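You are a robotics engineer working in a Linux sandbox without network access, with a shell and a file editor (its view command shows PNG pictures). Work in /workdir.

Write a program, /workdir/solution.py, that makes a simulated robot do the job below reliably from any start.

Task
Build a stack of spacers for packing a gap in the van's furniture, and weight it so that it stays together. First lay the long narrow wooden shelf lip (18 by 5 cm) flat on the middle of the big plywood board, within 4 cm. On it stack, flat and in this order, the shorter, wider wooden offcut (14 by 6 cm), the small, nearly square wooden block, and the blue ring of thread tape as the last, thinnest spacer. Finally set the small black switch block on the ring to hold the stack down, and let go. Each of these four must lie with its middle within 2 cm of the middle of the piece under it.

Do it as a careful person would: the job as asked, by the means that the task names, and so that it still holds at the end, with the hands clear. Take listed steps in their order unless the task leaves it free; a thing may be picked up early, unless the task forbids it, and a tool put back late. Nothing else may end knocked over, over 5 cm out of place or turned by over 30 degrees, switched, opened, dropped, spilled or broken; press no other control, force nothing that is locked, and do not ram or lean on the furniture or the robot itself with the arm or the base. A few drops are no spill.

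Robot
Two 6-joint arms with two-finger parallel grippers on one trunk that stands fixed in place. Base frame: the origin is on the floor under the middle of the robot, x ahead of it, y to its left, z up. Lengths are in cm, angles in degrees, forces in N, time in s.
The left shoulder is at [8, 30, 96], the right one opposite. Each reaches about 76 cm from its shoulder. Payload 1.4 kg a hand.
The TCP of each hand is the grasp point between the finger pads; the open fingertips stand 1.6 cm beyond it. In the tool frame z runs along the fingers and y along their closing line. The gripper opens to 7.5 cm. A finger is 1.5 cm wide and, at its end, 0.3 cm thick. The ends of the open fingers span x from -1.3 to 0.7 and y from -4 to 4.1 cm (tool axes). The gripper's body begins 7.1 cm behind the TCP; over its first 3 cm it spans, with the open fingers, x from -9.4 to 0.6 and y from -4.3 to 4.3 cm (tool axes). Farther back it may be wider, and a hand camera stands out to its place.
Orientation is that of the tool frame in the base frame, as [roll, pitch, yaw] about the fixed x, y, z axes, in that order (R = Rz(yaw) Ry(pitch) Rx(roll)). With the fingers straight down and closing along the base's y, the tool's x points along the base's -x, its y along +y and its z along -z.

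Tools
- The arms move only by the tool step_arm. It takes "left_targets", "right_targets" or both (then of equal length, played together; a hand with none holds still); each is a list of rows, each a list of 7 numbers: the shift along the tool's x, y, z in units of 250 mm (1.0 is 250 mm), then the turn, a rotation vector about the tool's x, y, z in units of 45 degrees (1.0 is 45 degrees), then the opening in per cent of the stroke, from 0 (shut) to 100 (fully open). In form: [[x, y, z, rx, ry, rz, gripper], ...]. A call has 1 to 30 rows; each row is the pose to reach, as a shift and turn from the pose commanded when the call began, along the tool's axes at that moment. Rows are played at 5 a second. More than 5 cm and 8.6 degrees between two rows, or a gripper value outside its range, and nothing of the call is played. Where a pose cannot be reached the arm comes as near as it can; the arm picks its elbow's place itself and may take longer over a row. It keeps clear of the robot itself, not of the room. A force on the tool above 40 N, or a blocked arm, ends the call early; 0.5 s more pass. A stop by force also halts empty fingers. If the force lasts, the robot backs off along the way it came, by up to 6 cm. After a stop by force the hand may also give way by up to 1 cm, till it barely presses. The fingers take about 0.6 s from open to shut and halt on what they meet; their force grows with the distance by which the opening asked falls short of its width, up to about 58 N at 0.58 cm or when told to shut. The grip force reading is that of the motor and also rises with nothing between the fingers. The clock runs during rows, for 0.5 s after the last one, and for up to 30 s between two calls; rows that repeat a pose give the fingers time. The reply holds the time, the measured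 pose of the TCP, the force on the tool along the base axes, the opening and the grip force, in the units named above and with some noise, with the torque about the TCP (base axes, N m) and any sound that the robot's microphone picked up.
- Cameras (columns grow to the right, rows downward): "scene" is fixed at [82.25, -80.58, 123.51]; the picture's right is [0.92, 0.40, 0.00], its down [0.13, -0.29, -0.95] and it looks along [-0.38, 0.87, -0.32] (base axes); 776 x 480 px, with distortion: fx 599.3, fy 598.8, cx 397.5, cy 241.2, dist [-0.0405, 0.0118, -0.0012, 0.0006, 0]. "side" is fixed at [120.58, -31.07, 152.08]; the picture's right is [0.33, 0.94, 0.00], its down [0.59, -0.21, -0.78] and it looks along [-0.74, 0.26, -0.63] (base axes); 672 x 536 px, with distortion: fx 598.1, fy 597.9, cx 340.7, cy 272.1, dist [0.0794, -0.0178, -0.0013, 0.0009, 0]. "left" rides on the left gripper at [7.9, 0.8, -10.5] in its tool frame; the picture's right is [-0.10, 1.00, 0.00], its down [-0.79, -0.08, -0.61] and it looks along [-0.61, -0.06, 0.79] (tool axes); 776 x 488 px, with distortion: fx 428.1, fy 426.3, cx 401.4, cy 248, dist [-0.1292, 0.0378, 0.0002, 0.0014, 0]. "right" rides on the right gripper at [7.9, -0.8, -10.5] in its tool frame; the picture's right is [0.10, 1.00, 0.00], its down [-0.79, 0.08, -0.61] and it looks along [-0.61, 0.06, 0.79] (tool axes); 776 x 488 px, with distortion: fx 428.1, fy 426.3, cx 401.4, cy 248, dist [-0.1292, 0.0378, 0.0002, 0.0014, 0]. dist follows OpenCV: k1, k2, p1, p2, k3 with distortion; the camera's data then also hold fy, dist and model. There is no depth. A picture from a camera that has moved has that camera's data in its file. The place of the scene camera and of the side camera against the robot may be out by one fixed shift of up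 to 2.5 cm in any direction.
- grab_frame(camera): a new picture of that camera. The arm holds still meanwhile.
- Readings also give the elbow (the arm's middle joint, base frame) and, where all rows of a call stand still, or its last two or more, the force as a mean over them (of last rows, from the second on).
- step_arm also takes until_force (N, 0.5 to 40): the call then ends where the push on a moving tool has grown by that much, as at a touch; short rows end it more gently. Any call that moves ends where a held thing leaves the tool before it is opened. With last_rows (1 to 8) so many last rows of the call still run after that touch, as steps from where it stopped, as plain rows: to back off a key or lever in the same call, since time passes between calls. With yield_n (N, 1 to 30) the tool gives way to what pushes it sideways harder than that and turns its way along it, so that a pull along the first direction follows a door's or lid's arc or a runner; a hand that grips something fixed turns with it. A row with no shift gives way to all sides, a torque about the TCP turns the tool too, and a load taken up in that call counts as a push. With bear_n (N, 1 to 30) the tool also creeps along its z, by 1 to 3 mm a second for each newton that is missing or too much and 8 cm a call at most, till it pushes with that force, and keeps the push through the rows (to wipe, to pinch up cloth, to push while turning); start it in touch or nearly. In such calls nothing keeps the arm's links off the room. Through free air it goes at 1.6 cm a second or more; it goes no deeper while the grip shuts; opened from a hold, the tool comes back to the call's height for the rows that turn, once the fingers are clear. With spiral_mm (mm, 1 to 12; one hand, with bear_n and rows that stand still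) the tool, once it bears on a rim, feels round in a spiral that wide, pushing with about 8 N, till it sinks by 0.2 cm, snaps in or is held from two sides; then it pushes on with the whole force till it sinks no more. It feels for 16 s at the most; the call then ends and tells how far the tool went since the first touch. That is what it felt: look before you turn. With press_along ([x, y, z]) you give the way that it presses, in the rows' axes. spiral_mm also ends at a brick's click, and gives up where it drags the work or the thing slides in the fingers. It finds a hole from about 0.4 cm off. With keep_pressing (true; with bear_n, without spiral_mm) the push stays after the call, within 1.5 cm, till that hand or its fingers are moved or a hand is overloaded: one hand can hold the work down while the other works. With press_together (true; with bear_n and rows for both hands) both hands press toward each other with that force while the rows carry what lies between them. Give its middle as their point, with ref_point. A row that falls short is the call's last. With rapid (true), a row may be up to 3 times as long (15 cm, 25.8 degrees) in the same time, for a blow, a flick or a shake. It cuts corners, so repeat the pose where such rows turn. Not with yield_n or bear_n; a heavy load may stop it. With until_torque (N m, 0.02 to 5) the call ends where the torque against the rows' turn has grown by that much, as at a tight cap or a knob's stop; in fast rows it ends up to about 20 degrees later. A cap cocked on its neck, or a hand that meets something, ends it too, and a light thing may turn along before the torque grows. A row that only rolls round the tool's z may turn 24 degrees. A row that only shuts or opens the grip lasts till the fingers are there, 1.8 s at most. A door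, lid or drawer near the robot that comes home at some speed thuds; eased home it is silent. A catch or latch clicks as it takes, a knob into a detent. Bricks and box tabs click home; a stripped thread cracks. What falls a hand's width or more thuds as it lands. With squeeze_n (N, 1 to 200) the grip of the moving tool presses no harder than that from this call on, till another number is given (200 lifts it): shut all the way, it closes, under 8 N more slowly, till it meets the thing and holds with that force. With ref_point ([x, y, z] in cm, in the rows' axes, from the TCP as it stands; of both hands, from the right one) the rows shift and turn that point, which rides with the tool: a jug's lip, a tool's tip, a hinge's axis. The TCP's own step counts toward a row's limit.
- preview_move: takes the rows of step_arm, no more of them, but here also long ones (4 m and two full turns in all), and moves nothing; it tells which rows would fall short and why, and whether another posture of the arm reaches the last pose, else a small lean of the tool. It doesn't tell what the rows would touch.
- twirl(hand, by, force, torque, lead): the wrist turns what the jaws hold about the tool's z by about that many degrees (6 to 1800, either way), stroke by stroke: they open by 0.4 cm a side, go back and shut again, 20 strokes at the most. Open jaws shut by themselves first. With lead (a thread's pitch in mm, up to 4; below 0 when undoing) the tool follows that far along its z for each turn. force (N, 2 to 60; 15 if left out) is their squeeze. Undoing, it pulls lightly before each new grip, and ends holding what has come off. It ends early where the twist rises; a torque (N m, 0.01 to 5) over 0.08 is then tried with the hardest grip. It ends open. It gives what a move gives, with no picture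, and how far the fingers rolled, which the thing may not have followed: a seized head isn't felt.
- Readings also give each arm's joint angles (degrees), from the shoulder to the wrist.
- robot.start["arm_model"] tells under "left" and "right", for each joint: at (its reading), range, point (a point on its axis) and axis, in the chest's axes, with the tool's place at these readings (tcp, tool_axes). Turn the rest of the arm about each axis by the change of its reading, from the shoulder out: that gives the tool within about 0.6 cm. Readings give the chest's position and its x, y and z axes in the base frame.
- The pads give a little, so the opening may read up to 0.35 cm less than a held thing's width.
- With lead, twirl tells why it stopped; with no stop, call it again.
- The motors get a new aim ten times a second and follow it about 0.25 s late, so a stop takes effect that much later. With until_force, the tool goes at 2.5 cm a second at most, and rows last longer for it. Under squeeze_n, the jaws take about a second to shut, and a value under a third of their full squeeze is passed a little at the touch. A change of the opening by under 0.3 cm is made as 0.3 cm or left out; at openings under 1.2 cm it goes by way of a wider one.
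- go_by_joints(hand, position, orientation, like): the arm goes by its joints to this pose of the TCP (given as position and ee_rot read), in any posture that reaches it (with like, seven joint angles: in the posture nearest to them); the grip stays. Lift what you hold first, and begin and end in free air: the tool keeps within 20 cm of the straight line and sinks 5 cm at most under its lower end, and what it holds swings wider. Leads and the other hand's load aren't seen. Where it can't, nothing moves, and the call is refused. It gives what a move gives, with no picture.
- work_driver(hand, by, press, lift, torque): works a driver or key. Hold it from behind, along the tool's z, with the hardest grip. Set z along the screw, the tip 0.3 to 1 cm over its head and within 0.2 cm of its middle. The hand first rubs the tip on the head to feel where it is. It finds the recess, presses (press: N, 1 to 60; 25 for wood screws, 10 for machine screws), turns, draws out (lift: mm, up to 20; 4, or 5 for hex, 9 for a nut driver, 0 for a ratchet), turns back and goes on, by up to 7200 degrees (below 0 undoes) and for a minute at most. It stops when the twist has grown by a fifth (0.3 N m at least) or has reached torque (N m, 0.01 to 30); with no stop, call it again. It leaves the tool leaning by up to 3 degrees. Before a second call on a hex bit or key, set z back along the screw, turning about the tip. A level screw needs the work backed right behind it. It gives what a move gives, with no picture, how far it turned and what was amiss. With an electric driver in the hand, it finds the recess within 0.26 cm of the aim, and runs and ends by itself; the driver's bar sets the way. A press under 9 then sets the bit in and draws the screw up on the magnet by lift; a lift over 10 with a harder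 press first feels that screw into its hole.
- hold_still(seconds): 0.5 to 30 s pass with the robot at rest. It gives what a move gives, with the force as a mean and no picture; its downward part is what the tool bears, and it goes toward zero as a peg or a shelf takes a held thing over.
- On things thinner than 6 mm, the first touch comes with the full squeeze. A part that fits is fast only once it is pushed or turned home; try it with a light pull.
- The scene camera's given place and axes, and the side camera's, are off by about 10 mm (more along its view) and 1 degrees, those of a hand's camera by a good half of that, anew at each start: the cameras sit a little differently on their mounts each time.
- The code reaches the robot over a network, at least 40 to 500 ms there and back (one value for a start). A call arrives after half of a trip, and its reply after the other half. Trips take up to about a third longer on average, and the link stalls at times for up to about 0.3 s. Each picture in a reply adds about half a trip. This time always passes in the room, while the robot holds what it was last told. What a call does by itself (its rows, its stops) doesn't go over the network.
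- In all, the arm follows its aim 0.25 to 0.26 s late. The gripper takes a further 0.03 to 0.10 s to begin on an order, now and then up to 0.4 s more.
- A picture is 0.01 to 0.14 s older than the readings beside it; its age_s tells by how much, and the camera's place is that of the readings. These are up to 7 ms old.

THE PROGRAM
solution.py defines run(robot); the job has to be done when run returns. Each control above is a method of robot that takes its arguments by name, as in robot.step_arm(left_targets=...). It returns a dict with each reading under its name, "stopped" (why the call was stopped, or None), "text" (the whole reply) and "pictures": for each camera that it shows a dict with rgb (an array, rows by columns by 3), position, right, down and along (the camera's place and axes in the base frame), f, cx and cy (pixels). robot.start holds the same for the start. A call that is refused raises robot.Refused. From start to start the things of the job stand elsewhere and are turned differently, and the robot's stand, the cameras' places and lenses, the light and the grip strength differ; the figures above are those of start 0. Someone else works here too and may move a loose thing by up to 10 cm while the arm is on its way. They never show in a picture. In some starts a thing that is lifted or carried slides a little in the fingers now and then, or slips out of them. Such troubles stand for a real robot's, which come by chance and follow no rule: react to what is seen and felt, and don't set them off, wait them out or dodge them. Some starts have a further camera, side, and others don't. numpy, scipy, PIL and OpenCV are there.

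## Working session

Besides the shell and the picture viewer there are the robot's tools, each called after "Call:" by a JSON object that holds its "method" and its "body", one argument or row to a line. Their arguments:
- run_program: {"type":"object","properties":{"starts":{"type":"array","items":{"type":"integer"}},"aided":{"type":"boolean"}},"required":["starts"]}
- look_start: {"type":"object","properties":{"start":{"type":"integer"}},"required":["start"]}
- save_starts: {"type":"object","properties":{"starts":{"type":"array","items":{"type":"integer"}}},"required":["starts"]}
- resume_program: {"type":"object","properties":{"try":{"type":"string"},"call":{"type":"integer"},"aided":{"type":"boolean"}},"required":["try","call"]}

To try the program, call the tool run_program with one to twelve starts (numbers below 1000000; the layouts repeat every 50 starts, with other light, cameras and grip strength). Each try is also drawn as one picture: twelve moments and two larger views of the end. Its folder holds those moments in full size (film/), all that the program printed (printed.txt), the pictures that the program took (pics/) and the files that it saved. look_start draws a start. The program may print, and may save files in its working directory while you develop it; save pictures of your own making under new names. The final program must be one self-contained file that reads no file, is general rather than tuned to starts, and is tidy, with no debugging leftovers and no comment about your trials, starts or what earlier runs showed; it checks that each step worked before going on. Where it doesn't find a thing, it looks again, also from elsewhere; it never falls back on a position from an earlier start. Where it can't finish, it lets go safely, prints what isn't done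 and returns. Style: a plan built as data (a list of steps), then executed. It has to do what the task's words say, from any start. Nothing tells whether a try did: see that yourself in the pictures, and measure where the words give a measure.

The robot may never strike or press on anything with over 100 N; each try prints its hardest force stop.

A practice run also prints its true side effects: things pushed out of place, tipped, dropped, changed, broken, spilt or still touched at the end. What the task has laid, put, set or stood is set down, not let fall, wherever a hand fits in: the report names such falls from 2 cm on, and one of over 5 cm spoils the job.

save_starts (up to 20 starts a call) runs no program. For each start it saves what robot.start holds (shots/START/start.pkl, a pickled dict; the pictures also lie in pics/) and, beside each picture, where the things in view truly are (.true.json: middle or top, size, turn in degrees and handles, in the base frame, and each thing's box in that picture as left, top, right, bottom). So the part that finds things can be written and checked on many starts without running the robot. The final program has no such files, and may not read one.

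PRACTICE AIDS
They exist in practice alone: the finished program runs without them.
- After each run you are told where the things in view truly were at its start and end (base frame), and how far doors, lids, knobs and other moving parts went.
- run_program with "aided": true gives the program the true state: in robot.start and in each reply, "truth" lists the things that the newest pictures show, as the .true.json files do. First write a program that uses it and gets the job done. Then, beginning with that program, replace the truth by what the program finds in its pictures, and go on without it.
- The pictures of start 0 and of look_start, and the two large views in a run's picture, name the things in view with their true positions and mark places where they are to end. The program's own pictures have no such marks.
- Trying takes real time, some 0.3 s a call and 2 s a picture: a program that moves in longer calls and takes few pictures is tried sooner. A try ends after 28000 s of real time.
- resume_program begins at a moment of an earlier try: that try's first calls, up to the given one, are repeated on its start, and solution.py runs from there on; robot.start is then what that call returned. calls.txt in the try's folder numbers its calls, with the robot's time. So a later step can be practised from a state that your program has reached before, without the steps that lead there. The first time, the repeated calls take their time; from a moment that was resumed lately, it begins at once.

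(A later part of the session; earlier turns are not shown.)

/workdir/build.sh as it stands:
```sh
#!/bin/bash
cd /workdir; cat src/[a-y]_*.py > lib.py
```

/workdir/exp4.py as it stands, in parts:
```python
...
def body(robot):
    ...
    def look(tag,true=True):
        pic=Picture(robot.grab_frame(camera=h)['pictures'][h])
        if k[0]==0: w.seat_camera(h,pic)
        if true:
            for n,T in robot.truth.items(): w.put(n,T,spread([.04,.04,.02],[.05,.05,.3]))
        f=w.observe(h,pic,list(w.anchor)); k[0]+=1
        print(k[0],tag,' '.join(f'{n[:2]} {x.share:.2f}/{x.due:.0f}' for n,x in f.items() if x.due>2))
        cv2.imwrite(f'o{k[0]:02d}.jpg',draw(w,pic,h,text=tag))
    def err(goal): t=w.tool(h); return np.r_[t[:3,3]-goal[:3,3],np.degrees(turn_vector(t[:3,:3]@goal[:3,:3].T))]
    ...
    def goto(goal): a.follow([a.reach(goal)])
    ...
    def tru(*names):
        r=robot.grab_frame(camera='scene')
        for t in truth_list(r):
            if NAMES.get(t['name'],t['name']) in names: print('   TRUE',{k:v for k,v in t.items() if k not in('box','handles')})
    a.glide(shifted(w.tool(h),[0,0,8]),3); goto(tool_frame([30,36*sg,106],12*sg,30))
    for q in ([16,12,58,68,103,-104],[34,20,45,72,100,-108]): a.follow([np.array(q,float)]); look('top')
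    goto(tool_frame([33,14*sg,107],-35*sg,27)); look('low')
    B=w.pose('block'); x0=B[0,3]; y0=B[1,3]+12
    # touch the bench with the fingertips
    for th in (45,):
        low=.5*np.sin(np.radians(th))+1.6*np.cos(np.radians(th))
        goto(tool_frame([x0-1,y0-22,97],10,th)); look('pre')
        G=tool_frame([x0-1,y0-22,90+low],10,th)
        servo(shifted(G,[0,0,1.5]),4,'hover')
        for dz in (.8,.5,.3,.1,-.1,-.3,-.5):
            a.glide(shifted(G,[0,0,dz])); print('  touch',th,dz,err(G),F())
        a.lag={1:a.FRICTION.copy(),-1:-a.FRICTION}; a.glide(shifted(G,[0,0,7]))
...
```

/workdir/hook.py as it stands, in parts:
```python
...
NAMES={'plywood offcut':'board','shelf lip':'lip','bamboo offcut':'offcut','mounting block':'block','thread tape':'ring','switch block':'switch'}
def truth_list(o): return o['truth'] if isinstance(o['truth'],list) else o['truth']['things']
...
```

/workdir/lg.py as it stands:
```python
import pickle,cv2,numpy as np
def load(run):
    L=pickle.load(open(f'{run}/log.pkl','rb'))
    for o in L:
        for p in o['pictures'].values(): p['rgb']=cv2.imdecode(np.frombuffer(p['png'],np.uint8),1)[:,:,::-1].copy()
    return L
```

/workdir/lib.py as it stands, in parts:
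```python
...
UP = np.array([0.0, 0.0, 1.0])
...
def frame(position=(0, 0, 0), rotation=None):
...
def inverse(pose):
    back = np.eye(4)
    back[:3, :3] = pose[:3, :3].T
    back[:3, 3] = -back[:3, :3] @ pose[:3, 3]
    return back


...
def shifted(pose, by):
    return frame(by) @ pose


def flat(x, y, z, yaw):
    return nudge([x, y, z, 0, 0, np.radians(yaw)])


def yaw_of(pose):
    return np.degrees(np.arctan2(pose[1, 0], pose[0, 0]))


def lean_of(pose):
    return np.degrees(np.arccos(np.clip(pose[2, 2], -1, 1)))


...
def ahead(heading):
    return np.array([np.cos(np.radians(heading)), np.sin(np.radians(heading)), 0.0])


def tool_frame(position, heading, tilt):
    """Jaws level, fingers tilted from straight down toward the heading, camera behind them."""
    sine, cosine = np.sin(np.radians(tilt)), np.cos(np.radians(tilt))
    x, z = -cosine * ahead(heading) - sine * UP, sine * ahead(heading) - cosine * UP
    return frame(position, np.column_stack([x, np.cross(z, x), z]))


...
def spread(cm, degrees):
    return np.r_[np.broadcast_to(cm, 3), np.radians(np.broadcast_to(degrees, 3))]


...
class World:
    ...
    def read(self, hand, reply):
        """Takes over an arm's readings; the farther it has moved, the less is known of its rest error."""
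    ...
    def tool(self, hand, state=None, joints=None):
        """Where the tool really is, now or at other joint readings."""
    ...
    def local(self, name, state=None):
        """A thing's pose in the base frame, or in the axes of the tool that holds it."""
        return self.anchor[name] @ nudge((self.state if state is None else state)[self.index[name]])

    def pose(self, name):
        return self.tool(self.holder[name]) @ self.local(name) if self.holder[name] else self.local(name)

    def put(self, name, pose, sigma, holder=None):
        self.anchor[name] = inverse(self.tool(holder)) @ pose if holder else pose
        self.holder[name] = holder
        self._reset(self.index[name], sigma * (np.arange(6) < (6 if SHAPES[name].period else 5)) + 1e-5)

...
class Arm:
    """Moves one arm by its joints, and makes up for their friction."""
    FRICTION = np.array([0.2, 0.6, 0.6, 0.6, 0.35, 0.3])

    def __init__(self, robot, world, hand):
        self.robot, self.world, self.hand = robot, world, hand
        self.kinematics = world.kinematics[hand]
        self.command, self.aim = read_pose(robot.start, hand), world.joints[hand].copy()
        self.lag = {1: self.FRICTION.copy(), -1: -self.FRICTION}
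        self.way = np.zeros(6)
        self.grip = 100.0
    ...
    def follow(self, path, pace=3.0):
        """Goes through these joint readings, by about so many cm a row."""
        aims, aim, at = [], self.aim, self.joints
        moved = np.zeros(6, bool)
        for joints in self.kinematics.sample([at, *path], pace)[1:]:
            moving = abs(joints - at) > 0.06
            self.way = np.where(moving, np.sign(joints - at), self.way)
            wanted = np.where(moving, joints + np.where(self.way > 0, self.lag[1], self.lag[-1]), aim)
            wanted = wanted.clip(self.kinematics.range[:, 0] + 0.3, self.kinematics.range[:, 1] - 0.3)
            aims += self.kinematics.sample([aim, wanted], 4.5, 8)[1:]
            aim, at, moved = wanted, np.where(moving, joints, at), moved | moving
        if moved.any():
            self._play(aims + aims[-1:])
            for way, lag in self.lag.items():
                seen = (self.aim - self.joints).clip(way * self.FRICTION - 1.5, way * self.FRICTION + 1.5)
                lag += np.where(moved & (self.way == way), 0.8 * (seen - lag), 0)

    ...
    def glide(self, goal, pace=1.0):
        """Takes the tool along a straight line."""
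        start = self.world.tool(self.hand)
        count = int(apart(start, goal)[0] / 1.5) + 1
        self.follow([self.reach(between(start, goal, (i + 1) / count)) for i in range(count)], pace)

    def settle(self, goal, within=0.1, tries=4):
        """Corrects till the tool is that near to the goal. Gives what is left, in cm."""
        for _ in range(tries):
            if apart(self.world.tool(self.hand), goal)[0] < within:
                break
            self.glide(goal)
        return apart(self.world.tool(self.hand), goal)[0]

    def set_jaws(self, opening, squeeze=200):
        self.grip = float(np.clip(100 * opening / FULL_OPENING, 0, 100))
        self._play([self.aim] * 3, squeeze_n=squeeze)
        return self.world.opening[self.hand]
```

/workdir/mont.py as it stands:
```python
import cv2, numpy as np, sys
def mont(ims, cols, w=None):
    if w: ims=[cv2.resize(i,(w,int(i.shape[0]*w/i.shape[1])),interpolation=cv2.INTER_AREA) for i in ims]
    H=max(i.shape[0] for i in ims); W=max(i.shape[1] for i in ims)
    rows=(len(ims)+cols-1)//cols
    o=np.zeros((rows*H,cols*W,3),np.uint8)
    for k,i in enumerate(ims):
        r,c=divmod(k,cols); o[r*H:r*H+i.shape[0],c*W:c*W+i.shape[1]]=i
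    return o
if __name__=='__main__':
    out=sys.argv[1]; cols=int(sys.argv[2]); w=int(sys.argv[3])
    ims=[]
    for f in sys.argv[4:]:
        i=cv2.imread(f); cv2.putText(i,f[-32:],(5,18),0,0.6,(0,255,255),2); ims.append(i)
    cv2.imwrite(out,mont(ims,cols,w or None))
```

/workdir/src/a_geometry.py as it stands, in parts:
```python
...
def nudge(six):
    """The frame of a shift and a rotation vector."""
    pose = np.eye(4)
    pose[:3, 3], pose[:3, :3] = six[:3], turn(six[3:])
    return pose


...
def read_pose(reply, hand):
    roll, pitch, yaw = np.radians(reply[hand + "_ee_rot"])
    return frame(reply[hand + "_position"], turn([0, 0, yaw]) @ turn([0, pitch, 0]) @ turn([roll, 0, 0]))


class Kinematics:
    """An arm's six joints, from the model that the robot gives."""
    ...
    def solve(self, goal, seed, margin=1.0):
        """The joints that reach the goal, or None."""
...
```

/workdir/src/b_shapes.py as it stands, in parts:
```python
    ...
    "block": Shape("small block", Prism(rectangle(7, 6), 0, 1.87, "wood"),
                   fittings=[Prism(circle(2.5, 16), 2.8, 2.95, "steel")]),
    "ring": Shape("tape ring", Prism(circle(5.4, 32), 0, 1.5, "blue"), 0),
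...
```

Call:
{"method": "run_program", "body": {
  "starts": [22],
  "aided": true
}}

```text
start 22: the program ran to its end; ended at 107 s after 78 calls; force stops 0; side effects: none; picture: runs/006_start22/film.png
truly, at the start (base frame, cm): shelf lip middle [53.9, 22.2, 90.9], turned 27.0 degrees; plywood offcut middle [60.7, -6.8, 90.9], turned 42.0 degrees; bamboo offcut middle [51.7, -35.4, 90.9], turned 180.0 degrees; mounting block middle [48.0, -17.0, 90.9], turned 90.0 degrees; thread tape middle [48.0, -5.0, 90.8], turned 90.0 degrees; switch block middle [48.0, 7.0, 91.5], turned 90.0 degrees; first pronged nut middle [48.0, -17.0, 92.5], slid to 0.0 (shut 0.0, open 0.8); relays drawer middle [63.5, -14.3, 74.8], slid to 0.0 (shut 0.0, open 36.8); strip fuse middle [72.0, 32.0, 90.6], turned -93.0 degrees; wire connector middle [72.0, -17.0, 90.8], turned -60.0 degrees; main bench second door middle [46.9, 34.2, 48.4], turned to 0.0 degrees (shut 0.0, open 105.0)
truly, at the end (base frame, cm): shelf lip middle [53.9, 22.2, 90.9], turned 27.0 degrees; plywood offcut middle [60.7, -6.8, 90.9], turned 42.0 degrees; bamboo offcut middle [51.7, -35.4, 90.9], turned 180.0 degrees; mounting block middle [48.0, -17.0, 90.9], turned 90.0 degrees; thread tape middle [48.0, -17.0, 93.6], turned 90.0 degrees; switch block middle [48.1, -16.8, 95.9], turned 90.0 degrees; first pronged nut middle [48.0, -17.0, 92.5], slid to 0.0 (shut 0.0, open 0.8); wire connector middle [72.0, -17.0, 90.8], turned -60.0 degrees; relays drawer middle [63.5, -14.3, 74.8], slid to 0.0 (shut 0.0, open 36.8); wire connector middle [75.0, -21.0, 90.8], turned -100.0 degrees; test battery middle [74.0, -5.0, 92.7], turned -93.0 degrees; insulating tape middle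 [72.0, 4.0, 90.9], turned -90.0 degrees; test battery middle [81.5, -5.0, 92.7], turned -91.0 degrees; strip fuse middle [72.0, 32.0, 90.6], turned -93.0 degrees; cable lug middle [83.6, -21.6, 91.1], turned -86.0 degrees; main bench second door middle [46.9, 34.2, 48.4], turned to 0.0 degrees (shut 0.0, open 105.0)
truly, parts that move: first pronged nut slides from 0 (shut) to 8 (open) mm: 0 at the start, 0 to 0 on the way, 0 at the end; relays drawer slides from 0 (shut) to 368 (open) mm: 0 at the start, 0 to 0 on the way, 0 at the end; main bench second door turns from 0 (shut) to 105 (open) degrees: 0 at the start, 0 to 0 on the way, 0 at the end
 pronged nut', 'centre': [48.0, -17.0, 92.5], 'moves': 'slides', 'axis': [0.0, 0.0, -1.0], 'now': 0.0, 'shut_open': [0.0, 0.8]}
12 released bo 0.89/46 of 1.00/16 bl 0.98/20 ri 0.99/27 sw 0.18/4
   TRUE {'name': 'mounting block', 'centre': [48.0, -17.0, 90.9], 'size': [7.0, 6.0, 1.9], 'yaw': 90.0, 'tilt': 0, 'foot_top_z': [90.0, 91.9]}
   TRUE {'name': 'thread tape', 'centre': [48.0, -17.0, 93.6], 'size': [5.4, 5.4, 1.5], 'yaw': 90.0, 'tilt': 0, 'foot_top_z': [92.8, 94.4]}
   TRUE {'name': 'first pronged nut', 'centre': [48.0, -17.0, 92.5], 'moves': 'slides', 'axis': [0.0, 0.0, -1.0], 'now': 0.0, 'shut_open': [0.0, 0.8]}
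[ 47.99 -16.99  92.87] 0.1452002413519515
13 pre switch li 0.97/29 bo 0.98/47 sw 0.95/23
    0 [ 0.1  -0.05 -0.13 -0.07  0.2  -0.18]
    1 [ 0.03  0.15  0.1   0.12 -0.23 -0.12]
    0 [-0.03  0.06  0.02  0.1  -0.26  0.14]
    1 [ 0.03  0.18  0.02  0.31 -0.17  0.07]
14 at li 0.95/23 bo 1.00/28 sw 0.74/27
opening 5.43
15 held li 1.00/25 bo 0.91/65 sw 0.58/21
   TRUE {'name': 'switch block', 'centre': [48.0, 7.0, 98.2], 'size': [5.5, 4.0, 3.0], 'yaw': 90.0, 'tilt': 0, 'foot_top_z': [96.7, 99.7]}
[47.81  6.63 96.75] 0.42646774682473204
16 hover bo 0.97/53 of 0.94/15 bl 1.00/3 ri 0.99/27 sw 0.65/20
    0 [ 0.04 -0.15 -0.27 -0.24  0.68 -0.09]
    1 [ 0.01 -0.07 -0.02  0.08 -0.02  0.03]
17 hover2 bo 0.98/44 of 1.00/16 bl 0.97/11 ri 0.88/30 sw 0.69/21
    0 [-0.04 -0.04  0.02  0.1  -0.02  0.08]
    1 [ 0.19  0.11  0.23  0.08 -0.32 -0.12]
[-0.01  0.06 -0.09  0.03 -0.23 -0.  ]
18 down bo 0.97/45 of 0.96/16 bl 0.94/25 ri 0.97/24 sw 0.63/21
19 released bo 0.99/46 of 1.00/19 bl 1.00/5 ri 0.98/18 sw 0.78/24
   TRUE {'name': 'thread tape', 'centre': [48.0, -17.0, 93.6], 'size': [5.4, 5.4, 1.5], 'yaw': 90.0, 'tilt': 0, 'foot_top_z': [92.8, 94.4]}
   TRUE {'name': 'switch block', 'centre': [48.1, -16.8, 95.9], 'size': [5.5, 4.0, 3.0], 'yaw': 90.0, 'tilt': 0, 'foot_top_z': [94.4, 97.4]}
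   TRUE {'name': 'first pronged nut', 'centre': [48.0, -17.0, 92.5], 'moves': 'slides', 'axis': [0.0, 0.0, -1.0], 'now': 0.0, 'shut_open': [0.0, 0.8]}
   TRUE {'name': 'thread tape', 'centre': [48.0, -17.0, 93.6], 'size': [5.4, 5.4, 1.5], 'yaw': 90.0, 'tilt': 0, 'foot_top_z': [92.8, 94.4]}
   TRUE {'name': 'switch block', 'centre': [48.1, -16.8, 95.9], 'size': [5.5, 4.0, 3.0], 'yaw': 90.0, 'tilt': 0, 'foot_top_z': [94.4, 97.4]}
   TRUE {'name': 'first pronged nut', 'centre': [48.0, -17.0, 92.5], 'moves': 'slides', 'axis': [0.0, 0.0, -1.0], 'now': 0.0, 'shut_open': [0.0, 0.8]}
```

```bash
cd /workdir && head -70 runs/006_start22/printed.txt | cut -c1-200; python mont.py v/a.png 3 640 runs/006_start22/o{05,07,08,10,11,12,14,17,19}.jpg
```

```text
1 top bo 0.99/44 of 1.00/31 bl 1.00/7 ri 0.97/8
2 top li 1.00/25 bo 1.00/43 bl 1.00/24 ri 0.73/10 sw 0.95/10
3 low li 0.99/4 bo 0.98/40 bl 0.93/30 ri 0.97/14 sw 0.75/6
4 pre bo 1.00/45 of 1.00/28 bl 0.86/50 ri 0.84/5
   hover 0 [ 0.07  0.03 -0.23 -0.14 -0.06 -0.27]
   hover 1 [ 0.41  0.01  0.56  0.23 -0.61  0.24]
   hover 2 [ 0.05  0.08 -0.02  0.05 -0.23 -0.03]
   hover 3 [ 0.   -0.09 -0.04  0.16 -0.01 -0.09]
  touch 45 0.8 [ 0.1  -0.03  0.98  0.03 -0.14 -0.13] [0.5, 0.2, 1.8]
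  touch 45 0.5 [-0.14 -0.1   0.31 -0.    0.36 -0.16] [0.2, -0.6, 1.4]
  touch 45 0.3 [-0.2   0.01  0.19 -0.05  0.56 -0.06] [-1.0, -0.6, 3.1]
  touch 45 0.1 [ 0.08 -0.04  0.26 -0.1  -0.17 -0.17] [-1.4, -0.2, 2.0]
  touch 45 -0.1 [ 0.1   0.01  0.01 -0.06 -0.37 -0.07] [0.1, -1.3, 3.2]
  touch 45 -0.3 [ 0.1   0.02  0.   -0.07 -0.36 -0.17] [-1.6, -0.8, 4.9]
  touch 45 -0.5 [ 0.12  0.01 -0.05  0.27 -0.5   0.11] [-1.7, -0.5, 6.1]
5 pre ring li 0.98/14 bo 0.97/53 bl 0.69/38 ri 0.99/25 sw 0.69/21
    0 [-0.04 -0.05 -0.24 -0.28  0.34 -0.03]
    1 [ 0.13  0.05  0.01  0.12 -0.1  -0.02]
6 near li 1.00/4 bo 0.99/51 bl 0.80/25 ri 1.00/29 sw 0.77/23
    0 [ 0.07 -0.15  0.12  0.3   0.12 -0.11]
    1 [ 0.09 -0.05  0.06  0.03  0.07 -0.13]
    2 [ 0.18  0.07  0.15  0.09 -0.34 -0.21]
7 at bo 0.96/38 bl 0.97/14 ri 0.77/33 sw 0.63/21
opening 5.29 9.9
8 held li 0.41/8 bo 0.92/65 bl 0.94/20 ri 0.94/24 sw 0.52/20
   TRUE {'name': 'thread tape', 'centre': [47.6, -5.5, 94.3], 'size': [5.4, 5.4, 1.5], 'yaw': 90.0, 'tilt': 1, 'foot_top_z': [93.6, 95.1]}
[47.43 -5.35 93.65] 0.601534831230548
9 hover bo 0.98/55 of 0.56/6 bl 0.68/31 ri 0.81/24
    0 [ 0.03 -0.09 -0.06 -0.06 -0.15  0.14]
    1 [-0.13 -0.13 -0.17 -0.15  0.45 -0.29]
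10 hover2 bo 0.98/42 of 0.78/8 bl 0.80/48 ri 0.91/24
    0 [-0.03 -0.04  0.12  0.16 -0.08  0.04]
    1 [-0.09 -0.01 -0.15 -0.31  0.03 -0.23]
[-0.01 -0.03 -0.09 -0.14  0.06 -0.  ]
11 down bo 0.97/41 of 0.67/8 bl 0.85/46 ri 0.88/24
   TRUE {'name': 'mounting block', 'centre': [48.0, -17.0, 90.9], 'size': [7.0, 6.0, 1.9], 'yaw': 90.0, 'tilt': 0, 'foot_top_z': [90.0, 91.9]}
   TRUE {'name': 'thread tape', 'centre': [48.0, -17.0, 93.6], 'size': [5.4, 5.4, 1.5], 'yaw': 90.0, 'tilt': 0, 'foot_top_z': [92.8, 94.4]}
   TRUE {'name': 'first pronged nut', 'centre': [48.0, -17.0, 92.5], 'moves': 'slides', 'axis': [0.0, 0.0, -1.0], 'now': 0.0, 'shut_open': [0.0, 0.8]}
12 released bo 0.89/46 of 1.00/16 bl 0.98/20 ri 0.99/27 sw 0.18/4
   TRUE {'name': 'mounting block', 'centre': [48.0, -17.0, 90.9], 'size': [7.0, 6.0, 1.9], 'yaw': 90.0, 'tilt': 0, 'foot_top_z': [90.0, 91.9]}
   TRUE {'name': 'thread tape', 'centre': [48.0, -17.0, 93.6], 'size': [5.4, 5.4, 1.5], 'yaw': 90.0, 'tilt': 0, 'foot_top_z': [92.8, 94.4]}
   TRUE {'name': 'first pronged nut', 'centre': [48.0, -17.0, 92.5], 'moves': 'slides', 'axis': [0.0, 0.0, -1.0], 'now': 0.0, 'shut_open': [0.0, 0.8]}
[ 47.99 -16.99  92.87] 0.1452002413519515
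13 pre switch li 0.97/29 bo 0.98/47 sw 0.95/23
    0 [ 0.1  -0.05 -0.13 -0.07  0.2  -0.18]
    1 [ 0.03  0.15  0.1   0.12 -0.23 -0.12]
    0 [-0.03  0.06  0.02  0.1  -0.26  0.14]
    1 [ 0.03  0.18  0.02  0.31 -0.17  0.07]
14 at li 0.95/23 bo 1.00/28 sw 0.74/27
opening 5.43
15 held li 1.00/25 bo 0.91/65 sw 0.58/21
   TRUE {'name': 'switch block', 'centre': [48.0, 7.0, 98.2], 'size': [5.5, 4.0, 3.0], 'yaw': 90.0, 'tilt': 0, 'foot_top_z': [96.7, 99.7]}
[47.81  6.63 96.75] 0.42646774682473204
16 hover bo 0.97/53 of 0.94/15 bl 1.00/3 ri 0.99/27 sw 0.65/20
    0 [ 0.04 -0.15 -0.27 -0.24  0.68 -0.09]
    1 [ 0.01 -0.07 -0.02  0.08 -0.02  0.03]
17 hover2 bo 0.98/44 of 1.00/16 bl 0.97/11 ri 0.88/30 sw 0.69/21
    0 [-0.04 -0.04  0.02  0.1  -0.02  0.08]
    1 [ 0.19  0.11  0.23  0.08 -0.32 -0.12]
[-0.01  0.06 -0.09  0.03 -0.23 -0.  ]
18 down bo 0.97/45 of 0.96/16 bl 0.94/25 ri 0.97/24 sw 0.63/21
19 released bo 0.99/46 of 1.00/19 bl 1.00/5 ri 0.98/18 sw 0.78/24
   TRUE {'name': 'thread tape', 'centre': [48.0, -17.0, 93.6], 'size': [5.4, 5.4, 1.5], 'yaw': 90.0, 'tilt': 0, 'foot_top_z': [92.8, 94.4]}
   TRUE {'name': 'switch block', 'centre': [48.1, -16.8, 95.9], 'size': [5.5, 4.0, 3.0], 'yaw': 90.0, 'tilt': 0, 'foot_top_z': [94.4, 97.4]}
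   TRUE {'name': 'first pronged nut', 'centre': [48.0, -17.0, 92.5], 'moves': 'slides', 'axis': [0.0, 0.0, -1.0], 'now': 0.0, 'shut_open': [0.0, 0.8]}
   TRUE {'name': 'thread tape', 'centre': [48.0, -17.0, 93.6], 'size': [5.4, 5.4, 1.5], 'yaw': 90.0, 'tilt': 0, 'foot_top_z': [92.8, 94.4]}
   TRUE {'name': 'switch block', 'centre': [48.1, -16.8, 95.9], 'size': [5.5, 4.0, 3.0], 'yaw': 90.0, 'tilt': 0, 'foot_top_z': [94.4, 97.4]}
   TRUE {'name': 'first pronged nut', 'centre': [48.0, -17.0, 92.5], 'moves': 'slides', 'axis': [0.0, 0.0, -1.0], 'now': 0.0, 'shut_open': [0.0, 0.8]}
```

View /workdir/v/a.png

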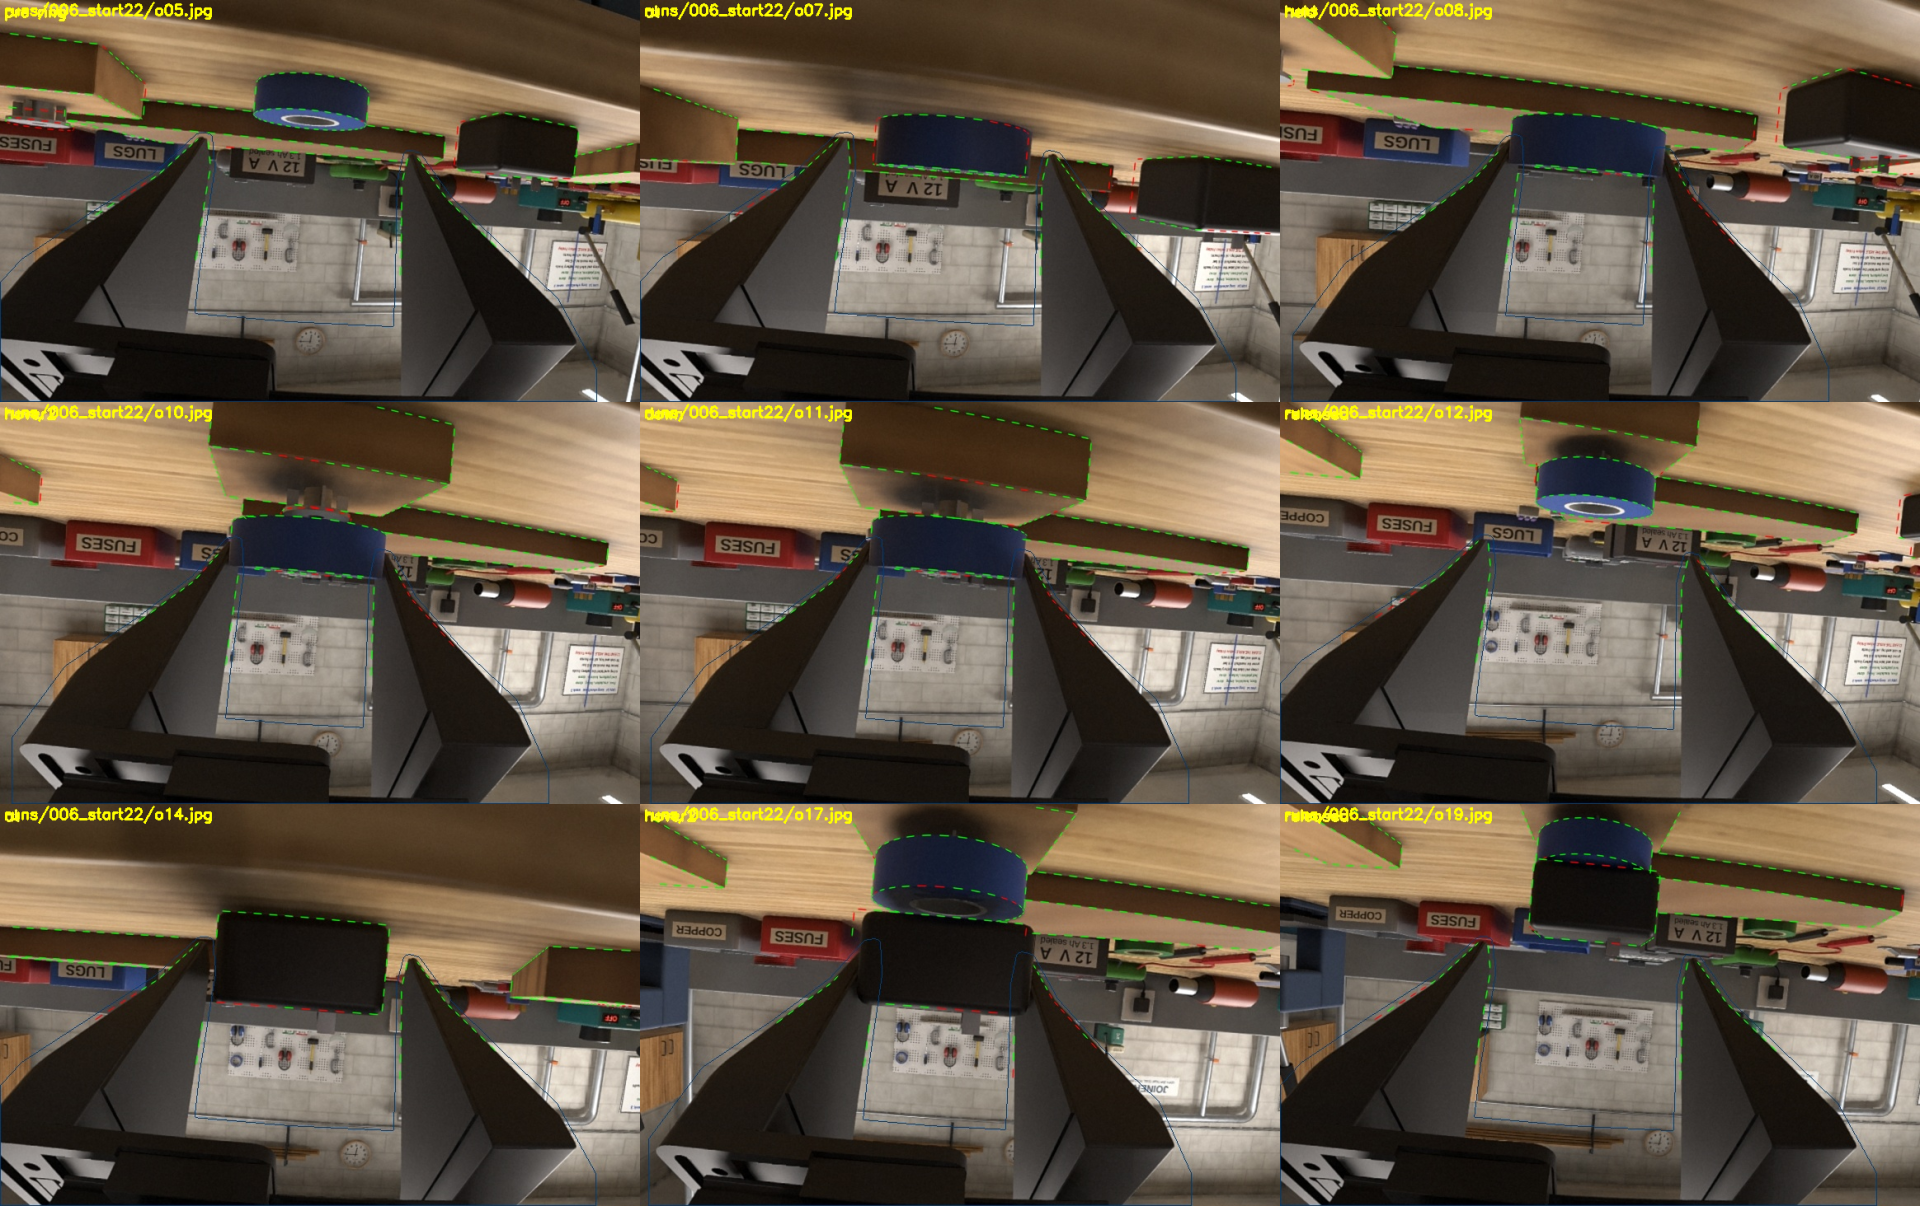

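```bash
cd /workdir && python - <<'EOF'
import json,glob
for s in (22,):
    for f in sorted(glob.glob(f'/workdir/shots/{s}/**/*.true.json',recursive=True))[:3]:
        T=json.load(open(f)); print(f,type(T), T.keys() if isinstance(T,dict) else '')
        if 'scene' in f:
            for t in (T if isinstance(T,list) else T['things']):
                if 'size' not in t or t['centre'][0]<65: print({k:v for k,v in t.items() if k!='box'})
            if isinstance(T,dict):
                for k in T:
                    if k!='things': print(k,T[k])
EOF
ls runs/006_start22 runs/006_start22/film; tail -5 runs/006_start22/calls.txt
```

```text
/workdir/shots/22/pics/000_left.true.json <class 'dict'> dict_keys(['time_s', 'things'])
/workdir/shots/22/pics/000_right.true.json <class 'dict'> dict_keys(['time_s', 'things'])
/workdir/shots/22/pics/000_scene.true.json <class 'dict'> dict_keys(['time_s', 'things'])
{'name': 'shelf lip', 'centre': [53.9, 22.2, 90.9], 'size': [18.0, 5.0, 1.9], 'yaw': 27.0, 'tilt': 0, 'foot_top_z': [90.0, 91.9]}
{'name': 'plywood offcut', 'centre': [60.7, -6.8, 90.9], 'size': [24.6, 27.2, 1.8], 'yaw': 42.0, 'tilt': 0, 'foot_top_z': [90.0, 91.8]}
{'name': 'bamboo offcut', 'centre': [51.7, -35.4, 90.9], 'size': [14.0, 6.0, 1.9], 'yaw': 180.0, 'tilt': 0, 'foot_top_z': [90.0, 91.9]}
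{'name': 'mounting block', 'centre': [48.0, -17.0, 90.9], 'size': [7.0, 6.0, 1.9], 'yaw': 90.0, 'tilt': 0, 'foot_top_z': [90.0, 91.9]}
{'name': 'thread tape', 'centre': [48.0, -5.0, 90.8], 'size': [5.4, 5.4, 1.5], 'yaw': 90.0, 'tilt': 0, 'foot_top_z': [90.0, 91.5]}
{'name': 'switch block', 'centre': [48.0, 7.0, 91.5], 'size': [5.5, 4.0, 3.0], 'yaw': 90.0, 'tilt': 0, 'foot_top_z': [90.0, 93.0]}
{'name': 'first pronged nut', 'centre': [48.0, -17.0, 92.5], 'moves': 'slides', 'axis': [0.0, 0.0, -1.0], 'now': 0.0, 'shut_open': [0.0, 0.8]}
{'name': 'relays drawer', 'centre': [63.5, -14.3, 74.8], 'handles': [[42.4, -14.2, 80.5]], 'moves': 'slides', 'axis': [-1.0, 0.0, 0.0], 'now': 0.0, 'shut_open': [0.0, 36.8]}
{'name': 'main bench second door', 'centre': [46.9, 34.2, 48.4], 'handles': [[42.4, 14.0, 75.0]], 'moves': 'turns', 'axis': [0.0, 0.0, -1.0], 'pivot': [46.0, 58.3, 11.0], 'now': 0.0, 'shut_open': [0.0, 105.0]}
time_s 0.0
runs/006_start22:
calls.txt
film
film.png
log.pkl
o01.jpg
o02.jpg
o03.jpg
o04.jpg
o05.jpg
o06.jpg
o07.jpg
o08.jpg
o09.jpg
o10.jpg
o11.jpg
o12.jpg
o13.jpg
o14.jpg
o15.jpg
o16.jpg
o17.jpg
o18.jpg
o19.jpg
pics
printed.txt
solution.py

runs/006_start22/film:
00_0s.png
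01_17s.png
02_28s.png
03_41s.png
04_52s.png
05_60s.png
06_64s.png
07_75s.png
08_83s.png
09_96s.png
10_107s.png
11_107s.png
74 95.8 s step_arm
75 95.8 s grab_frame
76 96.2 s grab_frame
77 106.8 s hold_still
78 106.8 s grab_frame
```

View /workdir/runs/006_start22/film.png

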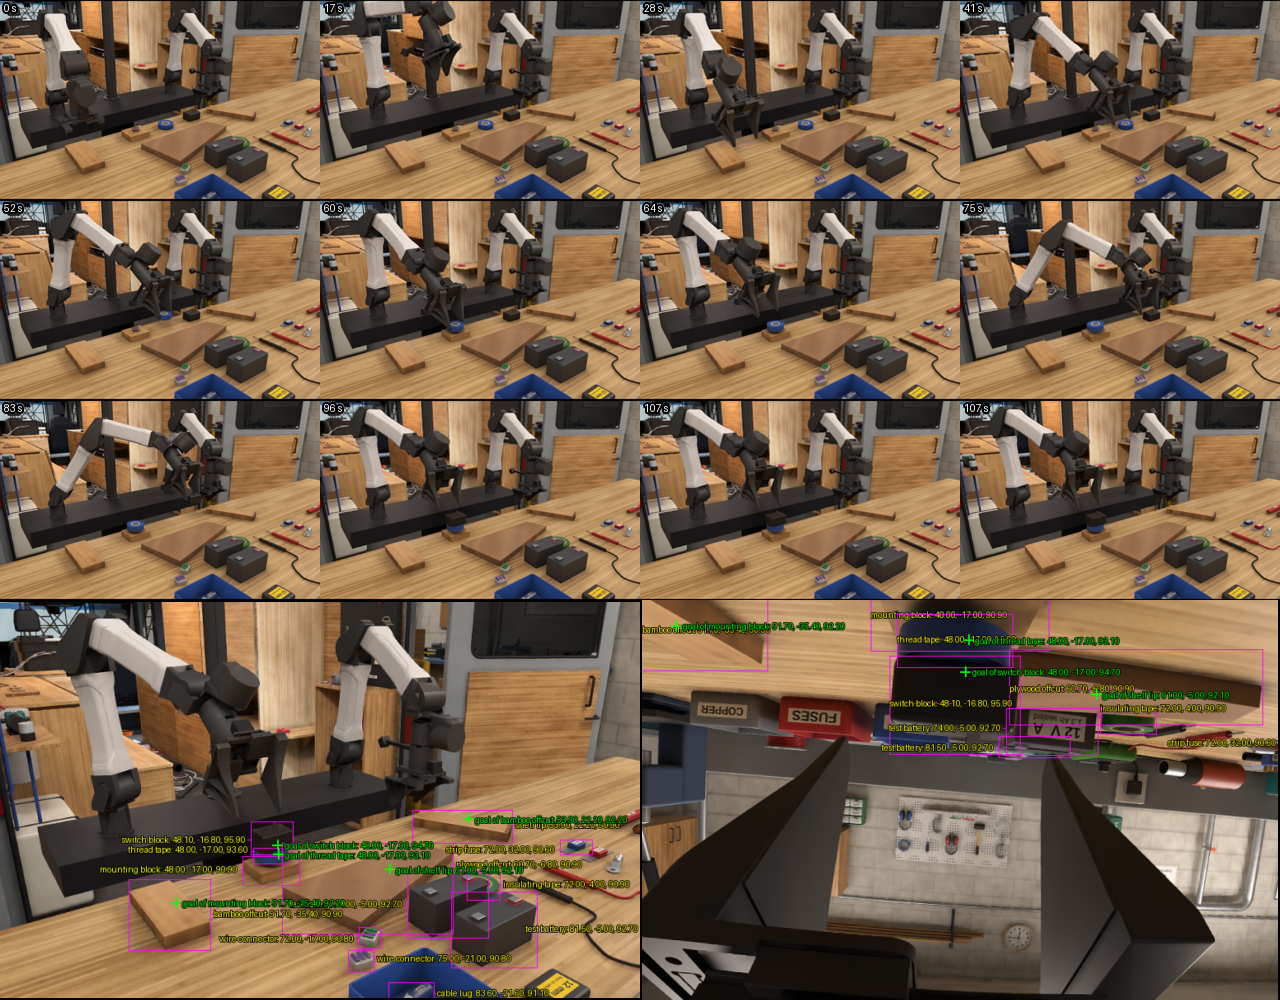

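```bash
cd /workdir && cat > fr1.py <<'EOF'
from dev import *
import matplotlib; matplotlib.use('Agg')
EOF
python -c "import matplotlib" ; cat > fr1.py <<'EOF'
from dev import *
def series(run,h):
    L=pickle.load(open(run+'/log.pkl','rb')); K=Kinematics(L[0],h); cmd=read_pose(L[0],h); q=K.solve(cmd,K.at); aim=q.copy(); out=[]
    for o in L[1:]:
        if o['call']!='step_arm' or h+'_targets' not in o['args']: continue
        rows=np.array(o['args'][h+'_targets']); A=[]
        for r in rows:
            c=cmd@nudge(np.r_[r[:3]*25,np.radians(r[3:6]*45)]); aim=K.solve(c,aim,-5); A.append(aim)
        cmd=c; q2=K.solve(read_pose(o,h),np.array(o[h+'_joint angles'])[K.used],-5)
        if o['stopped']: cmd=read_pose(o,h)
        out.append((q,q2,np.array(A),o['stopped'])); q=q2
    return K,out
if __name__=='__main__':
    K,S=series(sys.argv[1],sys.argv[2]); pa=None
    for q,q2,A,st in S:
        print('%2d'%len(A),' | '.join('%6.2f %5.2f'%(q2[j]-q[j],A[-1][j]-q2[j]) for j in range(6)))
EOF
python fr1.py runs/006_start22 right
```

```text
 7  -0.10  0.10 |  -4.20 -0.34 | -14.22 -0.77 |  18.62  0.31 |   0.00 -0.00 |  -0.10  0.10
 6 -14.43 -0.12 | -23.67 -0.32 |   0.27  0.63 |  -6.08 -0.79 |  -1.26 -0.25 |  -1.90 -0.08
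21  30.08  0.37 |  32.35  0.23 | -47.29  0.20 |   2.64 -0.21 |  13.85  0.47 | -101.59 -0.32
 7  18.20  0.31 |   6.72  1.22 | -10.23 -1.82 |   2.53  0.80 |  -3.03 -0.12 |  -4.27 -0.20
26  -2.43 -0.24 | -22.95 -0.61 |  41.42  0.54 |  -4.86 -0.42 | -10.20 -0.37 | 103.71  0.20
 9 -28.22 -0.23 |   3.61  0.55 |  27.89  0.43 | -48.44 -0.81 |  -2.99 -0.29 |  -2.07 -0.04
 7   0.26  0.13 |   2.34  0.38 |   7.13  0.20 | -10.51 -0.16 |   0.53 -0.01 |   0.43  0.00
 2  -0.36 -0.05 |  -0.20 -0.64 |  -1.38 -0.37 |   1.05  0.23 |  -0.85  0.13 |  -0.38  0.08
 2   0.30  0.04 |  -0.10 -0.62 |   1.29  0.05 |  -0.83  0.16 |   0.52 -0.01 |   0.29 -0.09
 2  -0.33  0.11 |   0.02 -0.65 |  -0.11 -0.67 |   0.31  0.44 |  -0.27  0.23 |  -0.11  0.02
 2   0.17  0.10 |   0.55  0.47 |   0.68  0.41 |  -1.35 -0.13 |   0.24 -0.03 |   0.06 -0.04
 2  -0.09  0.19 |   0.35  0.41 |   1.00  0.13 |  -0.83 -0.18 |  -0.04  0.00 |  -0.05 -0.00
 2   0.19  0.03 |   0.12  0.45 |   0.05  0.20 |   0.03 -0.77 |   0.09 -0.08 |   0.04 -0.04
 2  -0.04  0.06 |   0.14  0.52 |   0.11  0.41 |  -0.97 -0.77 |   0.12 -0.02 |  -0.02 -0.05
 2   0.04  0.01 |   0.19  0.58 |   0.53  0.35 |  -0.91 -0.44 |  -0.06 -0.13 |  -0.01 -0.04
 2   0.05 -0.05 |   0.01  0.83 |   0.02  0.61 |  -0.03 -0.65 |   0.11 -0.36 |   0.10 -0.14
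 2  -0.24  0.11 |   0.03  1.21 |   0.20  0.91 |  -0.37 -0.89 |  -0.60  0.03 |  -0.14 -0.04
11   0.09  0.18 |  -4.29 -0.77 | -12.73 -0.43 |  17.60  0.54 |   0.25  0.42 |  -0.08  0.04
 9  39.39  0.03 |   2.51  0.48 |   2.20  0.42 | -10.86 -0.75 |  31.03  0.27 |  25.01  0.25
 7  -0.67 -0.35 |   4.29  0.70 |   6.29  0.00 | -11.51 -0.20 |  -0.60 -0.40 |  -0.57 -0.26
 5  -2.22 -0.34 |   6.13  0.35 |  -2.73 -0.36 |  -3.52 -0.59 |  -1.64 -0.43 |  -1.21 -0.27
 2  -0.06 -0.28 |  -0.08 -0.93 |  -0.14 -0.23 |  -0.39 -0.35 |  -0.07 -0.36 |  -0.03 -0.24
 3  -1.49 -0.02 |   3.48  0.61 |  -2.09 -0.34 |  -1.67 -0.61 |  -1.21 -0.07 |  -0.68 -0.38
 2   0.19  0.20 |   0.26  0.53 |  -0.22 -0.12 |   0.06 -0.84 |   0.31  0.35 |  -0.07 -0.40
 2   0.16  0.15 |   0.12  0.41 |  -0.08  0.43 |  -0.40 -0.66 |   0.32  0.03 |  -0.01 -0.39
 3   0.09  0.06 |   0.09  0.32 |  -0.05  0.48 |  -0.11 -0.55 |   0.15 -0.13 |  -0.19 -0.20
 7  -0.11  0.17 |  -4.09 -0.51 |  -4.46 -0.96 |   9.19  0.57 |  -0.14 -0.41 |   0.16  0.37
 6 -17.39 -0.11 | -12.53 -0.71 |  12.11  0.58 |  -3.02 -0.96 | -14.04 -0.24 | -10.67 -0.62
 3  -0.16  0.06 |   1.07  0.53 |   2.80  0.28 |  -4.19 -0.49 |   0.00  0.54 |  -0.54 -0.30
 2   0.15  0.18 |  -0.01  0.54 |  -0.19 -0.90 |   0.86  0.12 |   0.40  0.30 |   0.43  0.19
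 2   0.15  0.29 |   0.13  0.79 |   0.51  0.28 |  -1.24 -0.65 |   0.04  0.53 |   0.14  0.21
 2   0.34  0.03 |   0.29  0.70 |   0.21  0.08 |  -0.23 -0.49 |   0.73 -0.04 |   0.01  0.19
 2  -0.17 -0.09 |   0.31  0.68 |   0.16  0.29 |  -0.50 -0.58 |  -0.27 -0.27 |   0.01  0.35
 3  -0.07 -0.01 |   0.01  0.67 |   0.01  0.28 |  -0.04 -0.53 |  -0.18 -0.09 |   0.01  0.34
 9   1.84  0.00 | -11.45 -0.65 |   3.45  0.40 |   7.61  0.70 |   1.62 -0.12 |   1.28  0.08
 7   0.05 -0.05 |  -1.60 -0.62 |  -6.27 -0.39 |   7.55  0.37 |  -0.02 -0.10 |  -0.04  0.11
13  33.82  0.20 |  39.73  1.10 | -47.17 -0.95 |  25.59 -0.04 |  31.41  0.54 |  33.65  0.03
 9  -0.50 -0.26 |   2.38  1.08 |   7.51 -0.14 | -10.94 -0.20 |   0.32  0.16 |  -1.35 -0.02
 5  -2.89 -0.10 |   3.79  0.73 |  -2.05 -0.49 |  -3.45 -0.58 |  -1.96 -0.22 |  -2.18 -0.22
 2   0.28  0.03 |  -0.09 -0.82 |  -0.12  0.37 |  -0.17 -0.62 |   0.32 -0.05 |   0.03 -0.35
 5  -1.63 -0.22 |   2.40  0.91 |  -0.79 -0.89 |  -2.89 -0.05 |  -1.21 -0.32 |  -1.93 -0.16
 2  -0.01 -0.28 |   0.26  0.77 |  -0.48 -0.74 |   0.26  0.38 |  -0.11 -0.27 |   0.24 -0.02
 3  -0.03 -0.25 |   0.25  0.53 |  -0.54 -0.20 |   0.35  0.03 |  -0.13 -0.14 |  -0.13  0.11
11  -0.33 -0.08 |  -2.42 -0.90 | -11.83 -0.88 |  14.54  0.40 |  -0.23  0.30 |  -0.02  0.13
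10 -26.88 -0.16 | -34.62 -1.00 |  49.09  0.61 | -25.15 -0.71 | -19.78 -0.09 | -21.71 -0.04
 3  -0.43  0.10 |   1.03  0.30 |   2.78  0.89 |  -3.56 -1.17 |  -0.31  0.06 |  -0.20 -0.01
 2   0.12  0.21 |  -0.53 -0.93 |   0.45  0.71 |  -0.68 -0.93 |   0.01  0.42 |   0.01  0.05
 2   0.17  0.28 |   0.14  0.58 |   0.57  0.57 |  -0.70 -0.90 |   0.04  0.58 |   0.09  0.08
 2   0.19  0.17 |   0.35  0.37 |  -0.67 -0.35 |   0.09 -0.99 |   0.39  0.35 |   0.12 -0.04
 2   0.08  0.08 |   0.04  0.44 |   1.27  0.31 |  -1.18 -0.44 |   0.06 -0.12 |   0.04 -0.08
 3   0.04  0.05 |   0.00  0.43 |   0.02  0.28 |  -0.04 -0.40 |  -0.05 -0.07 |  -0.04 -0.04
 9   3.48  0.14 | -10.14 -0.70 |   2.22  0.45 |   8.36  0.50 |   3.04  0.05 |   2.11  0.22Traceback (most recent call last):
  File "<string>", line 1, in <module>
    import matplotlib
ModuleNotFoundError: No module named 'matplotlib'
```

```bash
cd /workdir && sed -i 's/0.8 \* (seen - lag)/0.25 * (seen - lag)/; s/FRICTION = np.array(\[0.2, 0.6, 0.6, 0.6, 0.35, 0.3\])/FRICTION = np.array([0.15, 0.6, 0.45, 0.5, 0.22, 0.18])/' src/f_arm.py && sed -i 's/Prism(circle(2.5, 16), 2.8, 2.95, "steel")/Prism(circle(2.5, 16), 2.7, 2.85, "steel")/' src/b_shapes.py && ./build.sh && python - <<'EOF'
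s=open('exp4.py').read()
head=s[:s.index('    # touch the bench')]
body='''
    def grip_pose(P,hd,th,clear=.3,short=0):
        s,c=np.sin(np.radians(th)),np.cos(np.radians(th))
        return tool_frame(P[:3,3]-ahead(hd)*(1.6*s-.5*c-.3+short)+UP*(clear+.5*s+1.6*c),hd,th)
    def state(*names):
        r=robot.grab_frame(camera='scene')
        return [(t['name'][:6],t['centre'],t['tilt']) for t in truth_list(r) if NAMES.get(t['name']) in names]
    def take(name,hd,th,sq,clear=.3,short=0,up=4):
        G=grip_pose(w.pose(name),hd,th,clear,short); goto(shifted(G@frame([0,0,-6]),[0,0,2])); a.glide(G@frame([0,0,-4])); look('pre '+name)
        G=grip_pose(w.pose(name),hd,th,clear,short); a.settle(G@frame([0,0,-2.5]),.12); a.settle(G,.15); e=err(G); look('at',False)
        op=a.set_jaws(0,sq); w.put(name,w.pose(name),spread(.15,1),h); a.glide(shifted(G,[0,0,up])); look('held',False)
        print('took',name,e,op,state(name),w.pose(name)[:3,3],round(lean_of(w.pose(name)),1))
    def lay(name,T):
        def place(): return flat(*T,yaw_of(w.pose(name)))@inverse(w.local(name))
        goto(shifted(place(),[0,0,1.5])); look('hover',False); a.settle(shifted(place(),[0,0,.35]),.1); a.glide(shifted(place(),[0,0,-.05]))
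        s0=state(name); a.set_jaws(7.5); w.put(name,w.pose(name),spread(.2,3)); a.glide(w.tool(h)@frame([0,0,-5])); robot.hold_still(seconds=2)
        print('LAID',name,T,s0,'->',state(name,'ring')); a.glide(shifted(w.tool(h),[0,0,3]))
    home=w.pose('ring')[:3,3].copy(); sw=w.pose('switch')[:3,3].copy()
    take('block',15,50,200,short=.5,up=2); lay('block',w.pose('block')[:3,3]*[1,1,0]+[1,-1,90]); look('x')
    top=w.pose('block')[:3,3]+[0,0,2.85]
    for off in ([.3,.1,0],[-.2,.55,0]):
        take('ring',10,50,15); lay('ring',top+off); look('x')
        if lean_of(w.pose('ring'))>3: break
    take('switch',10,50,25,.8,up=7); lay('switch',top+off+[0,0,1.5]); look('x')
    take('switch',10,50,25,.8,up=1.5); lay('switch',top+[-.3,.9,1.5]); look('x')
    take('switch',10,50,25,.8,up=1.5); goto(shifted(w.tool(h),[0,20,0])); lay('switch',sw); look('x')
    take('ring',10,50,15,up=1.5); lay('ring',top+[.6,-.7,0]); look('x')
    # camera against the bench
    goto(tool_frame([44,-8,104],20,50)); goto(tool_frame([50,-2,101],60,50)); 
'''
open('exp5.py','w').write(head.replace("print(k[0],tag,","0 and print(k[0],tag,")+body)
EOF
cat lib.py hook.py exp5.py > solution.py; python -c "import solution"
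```

```text
(no output)
```

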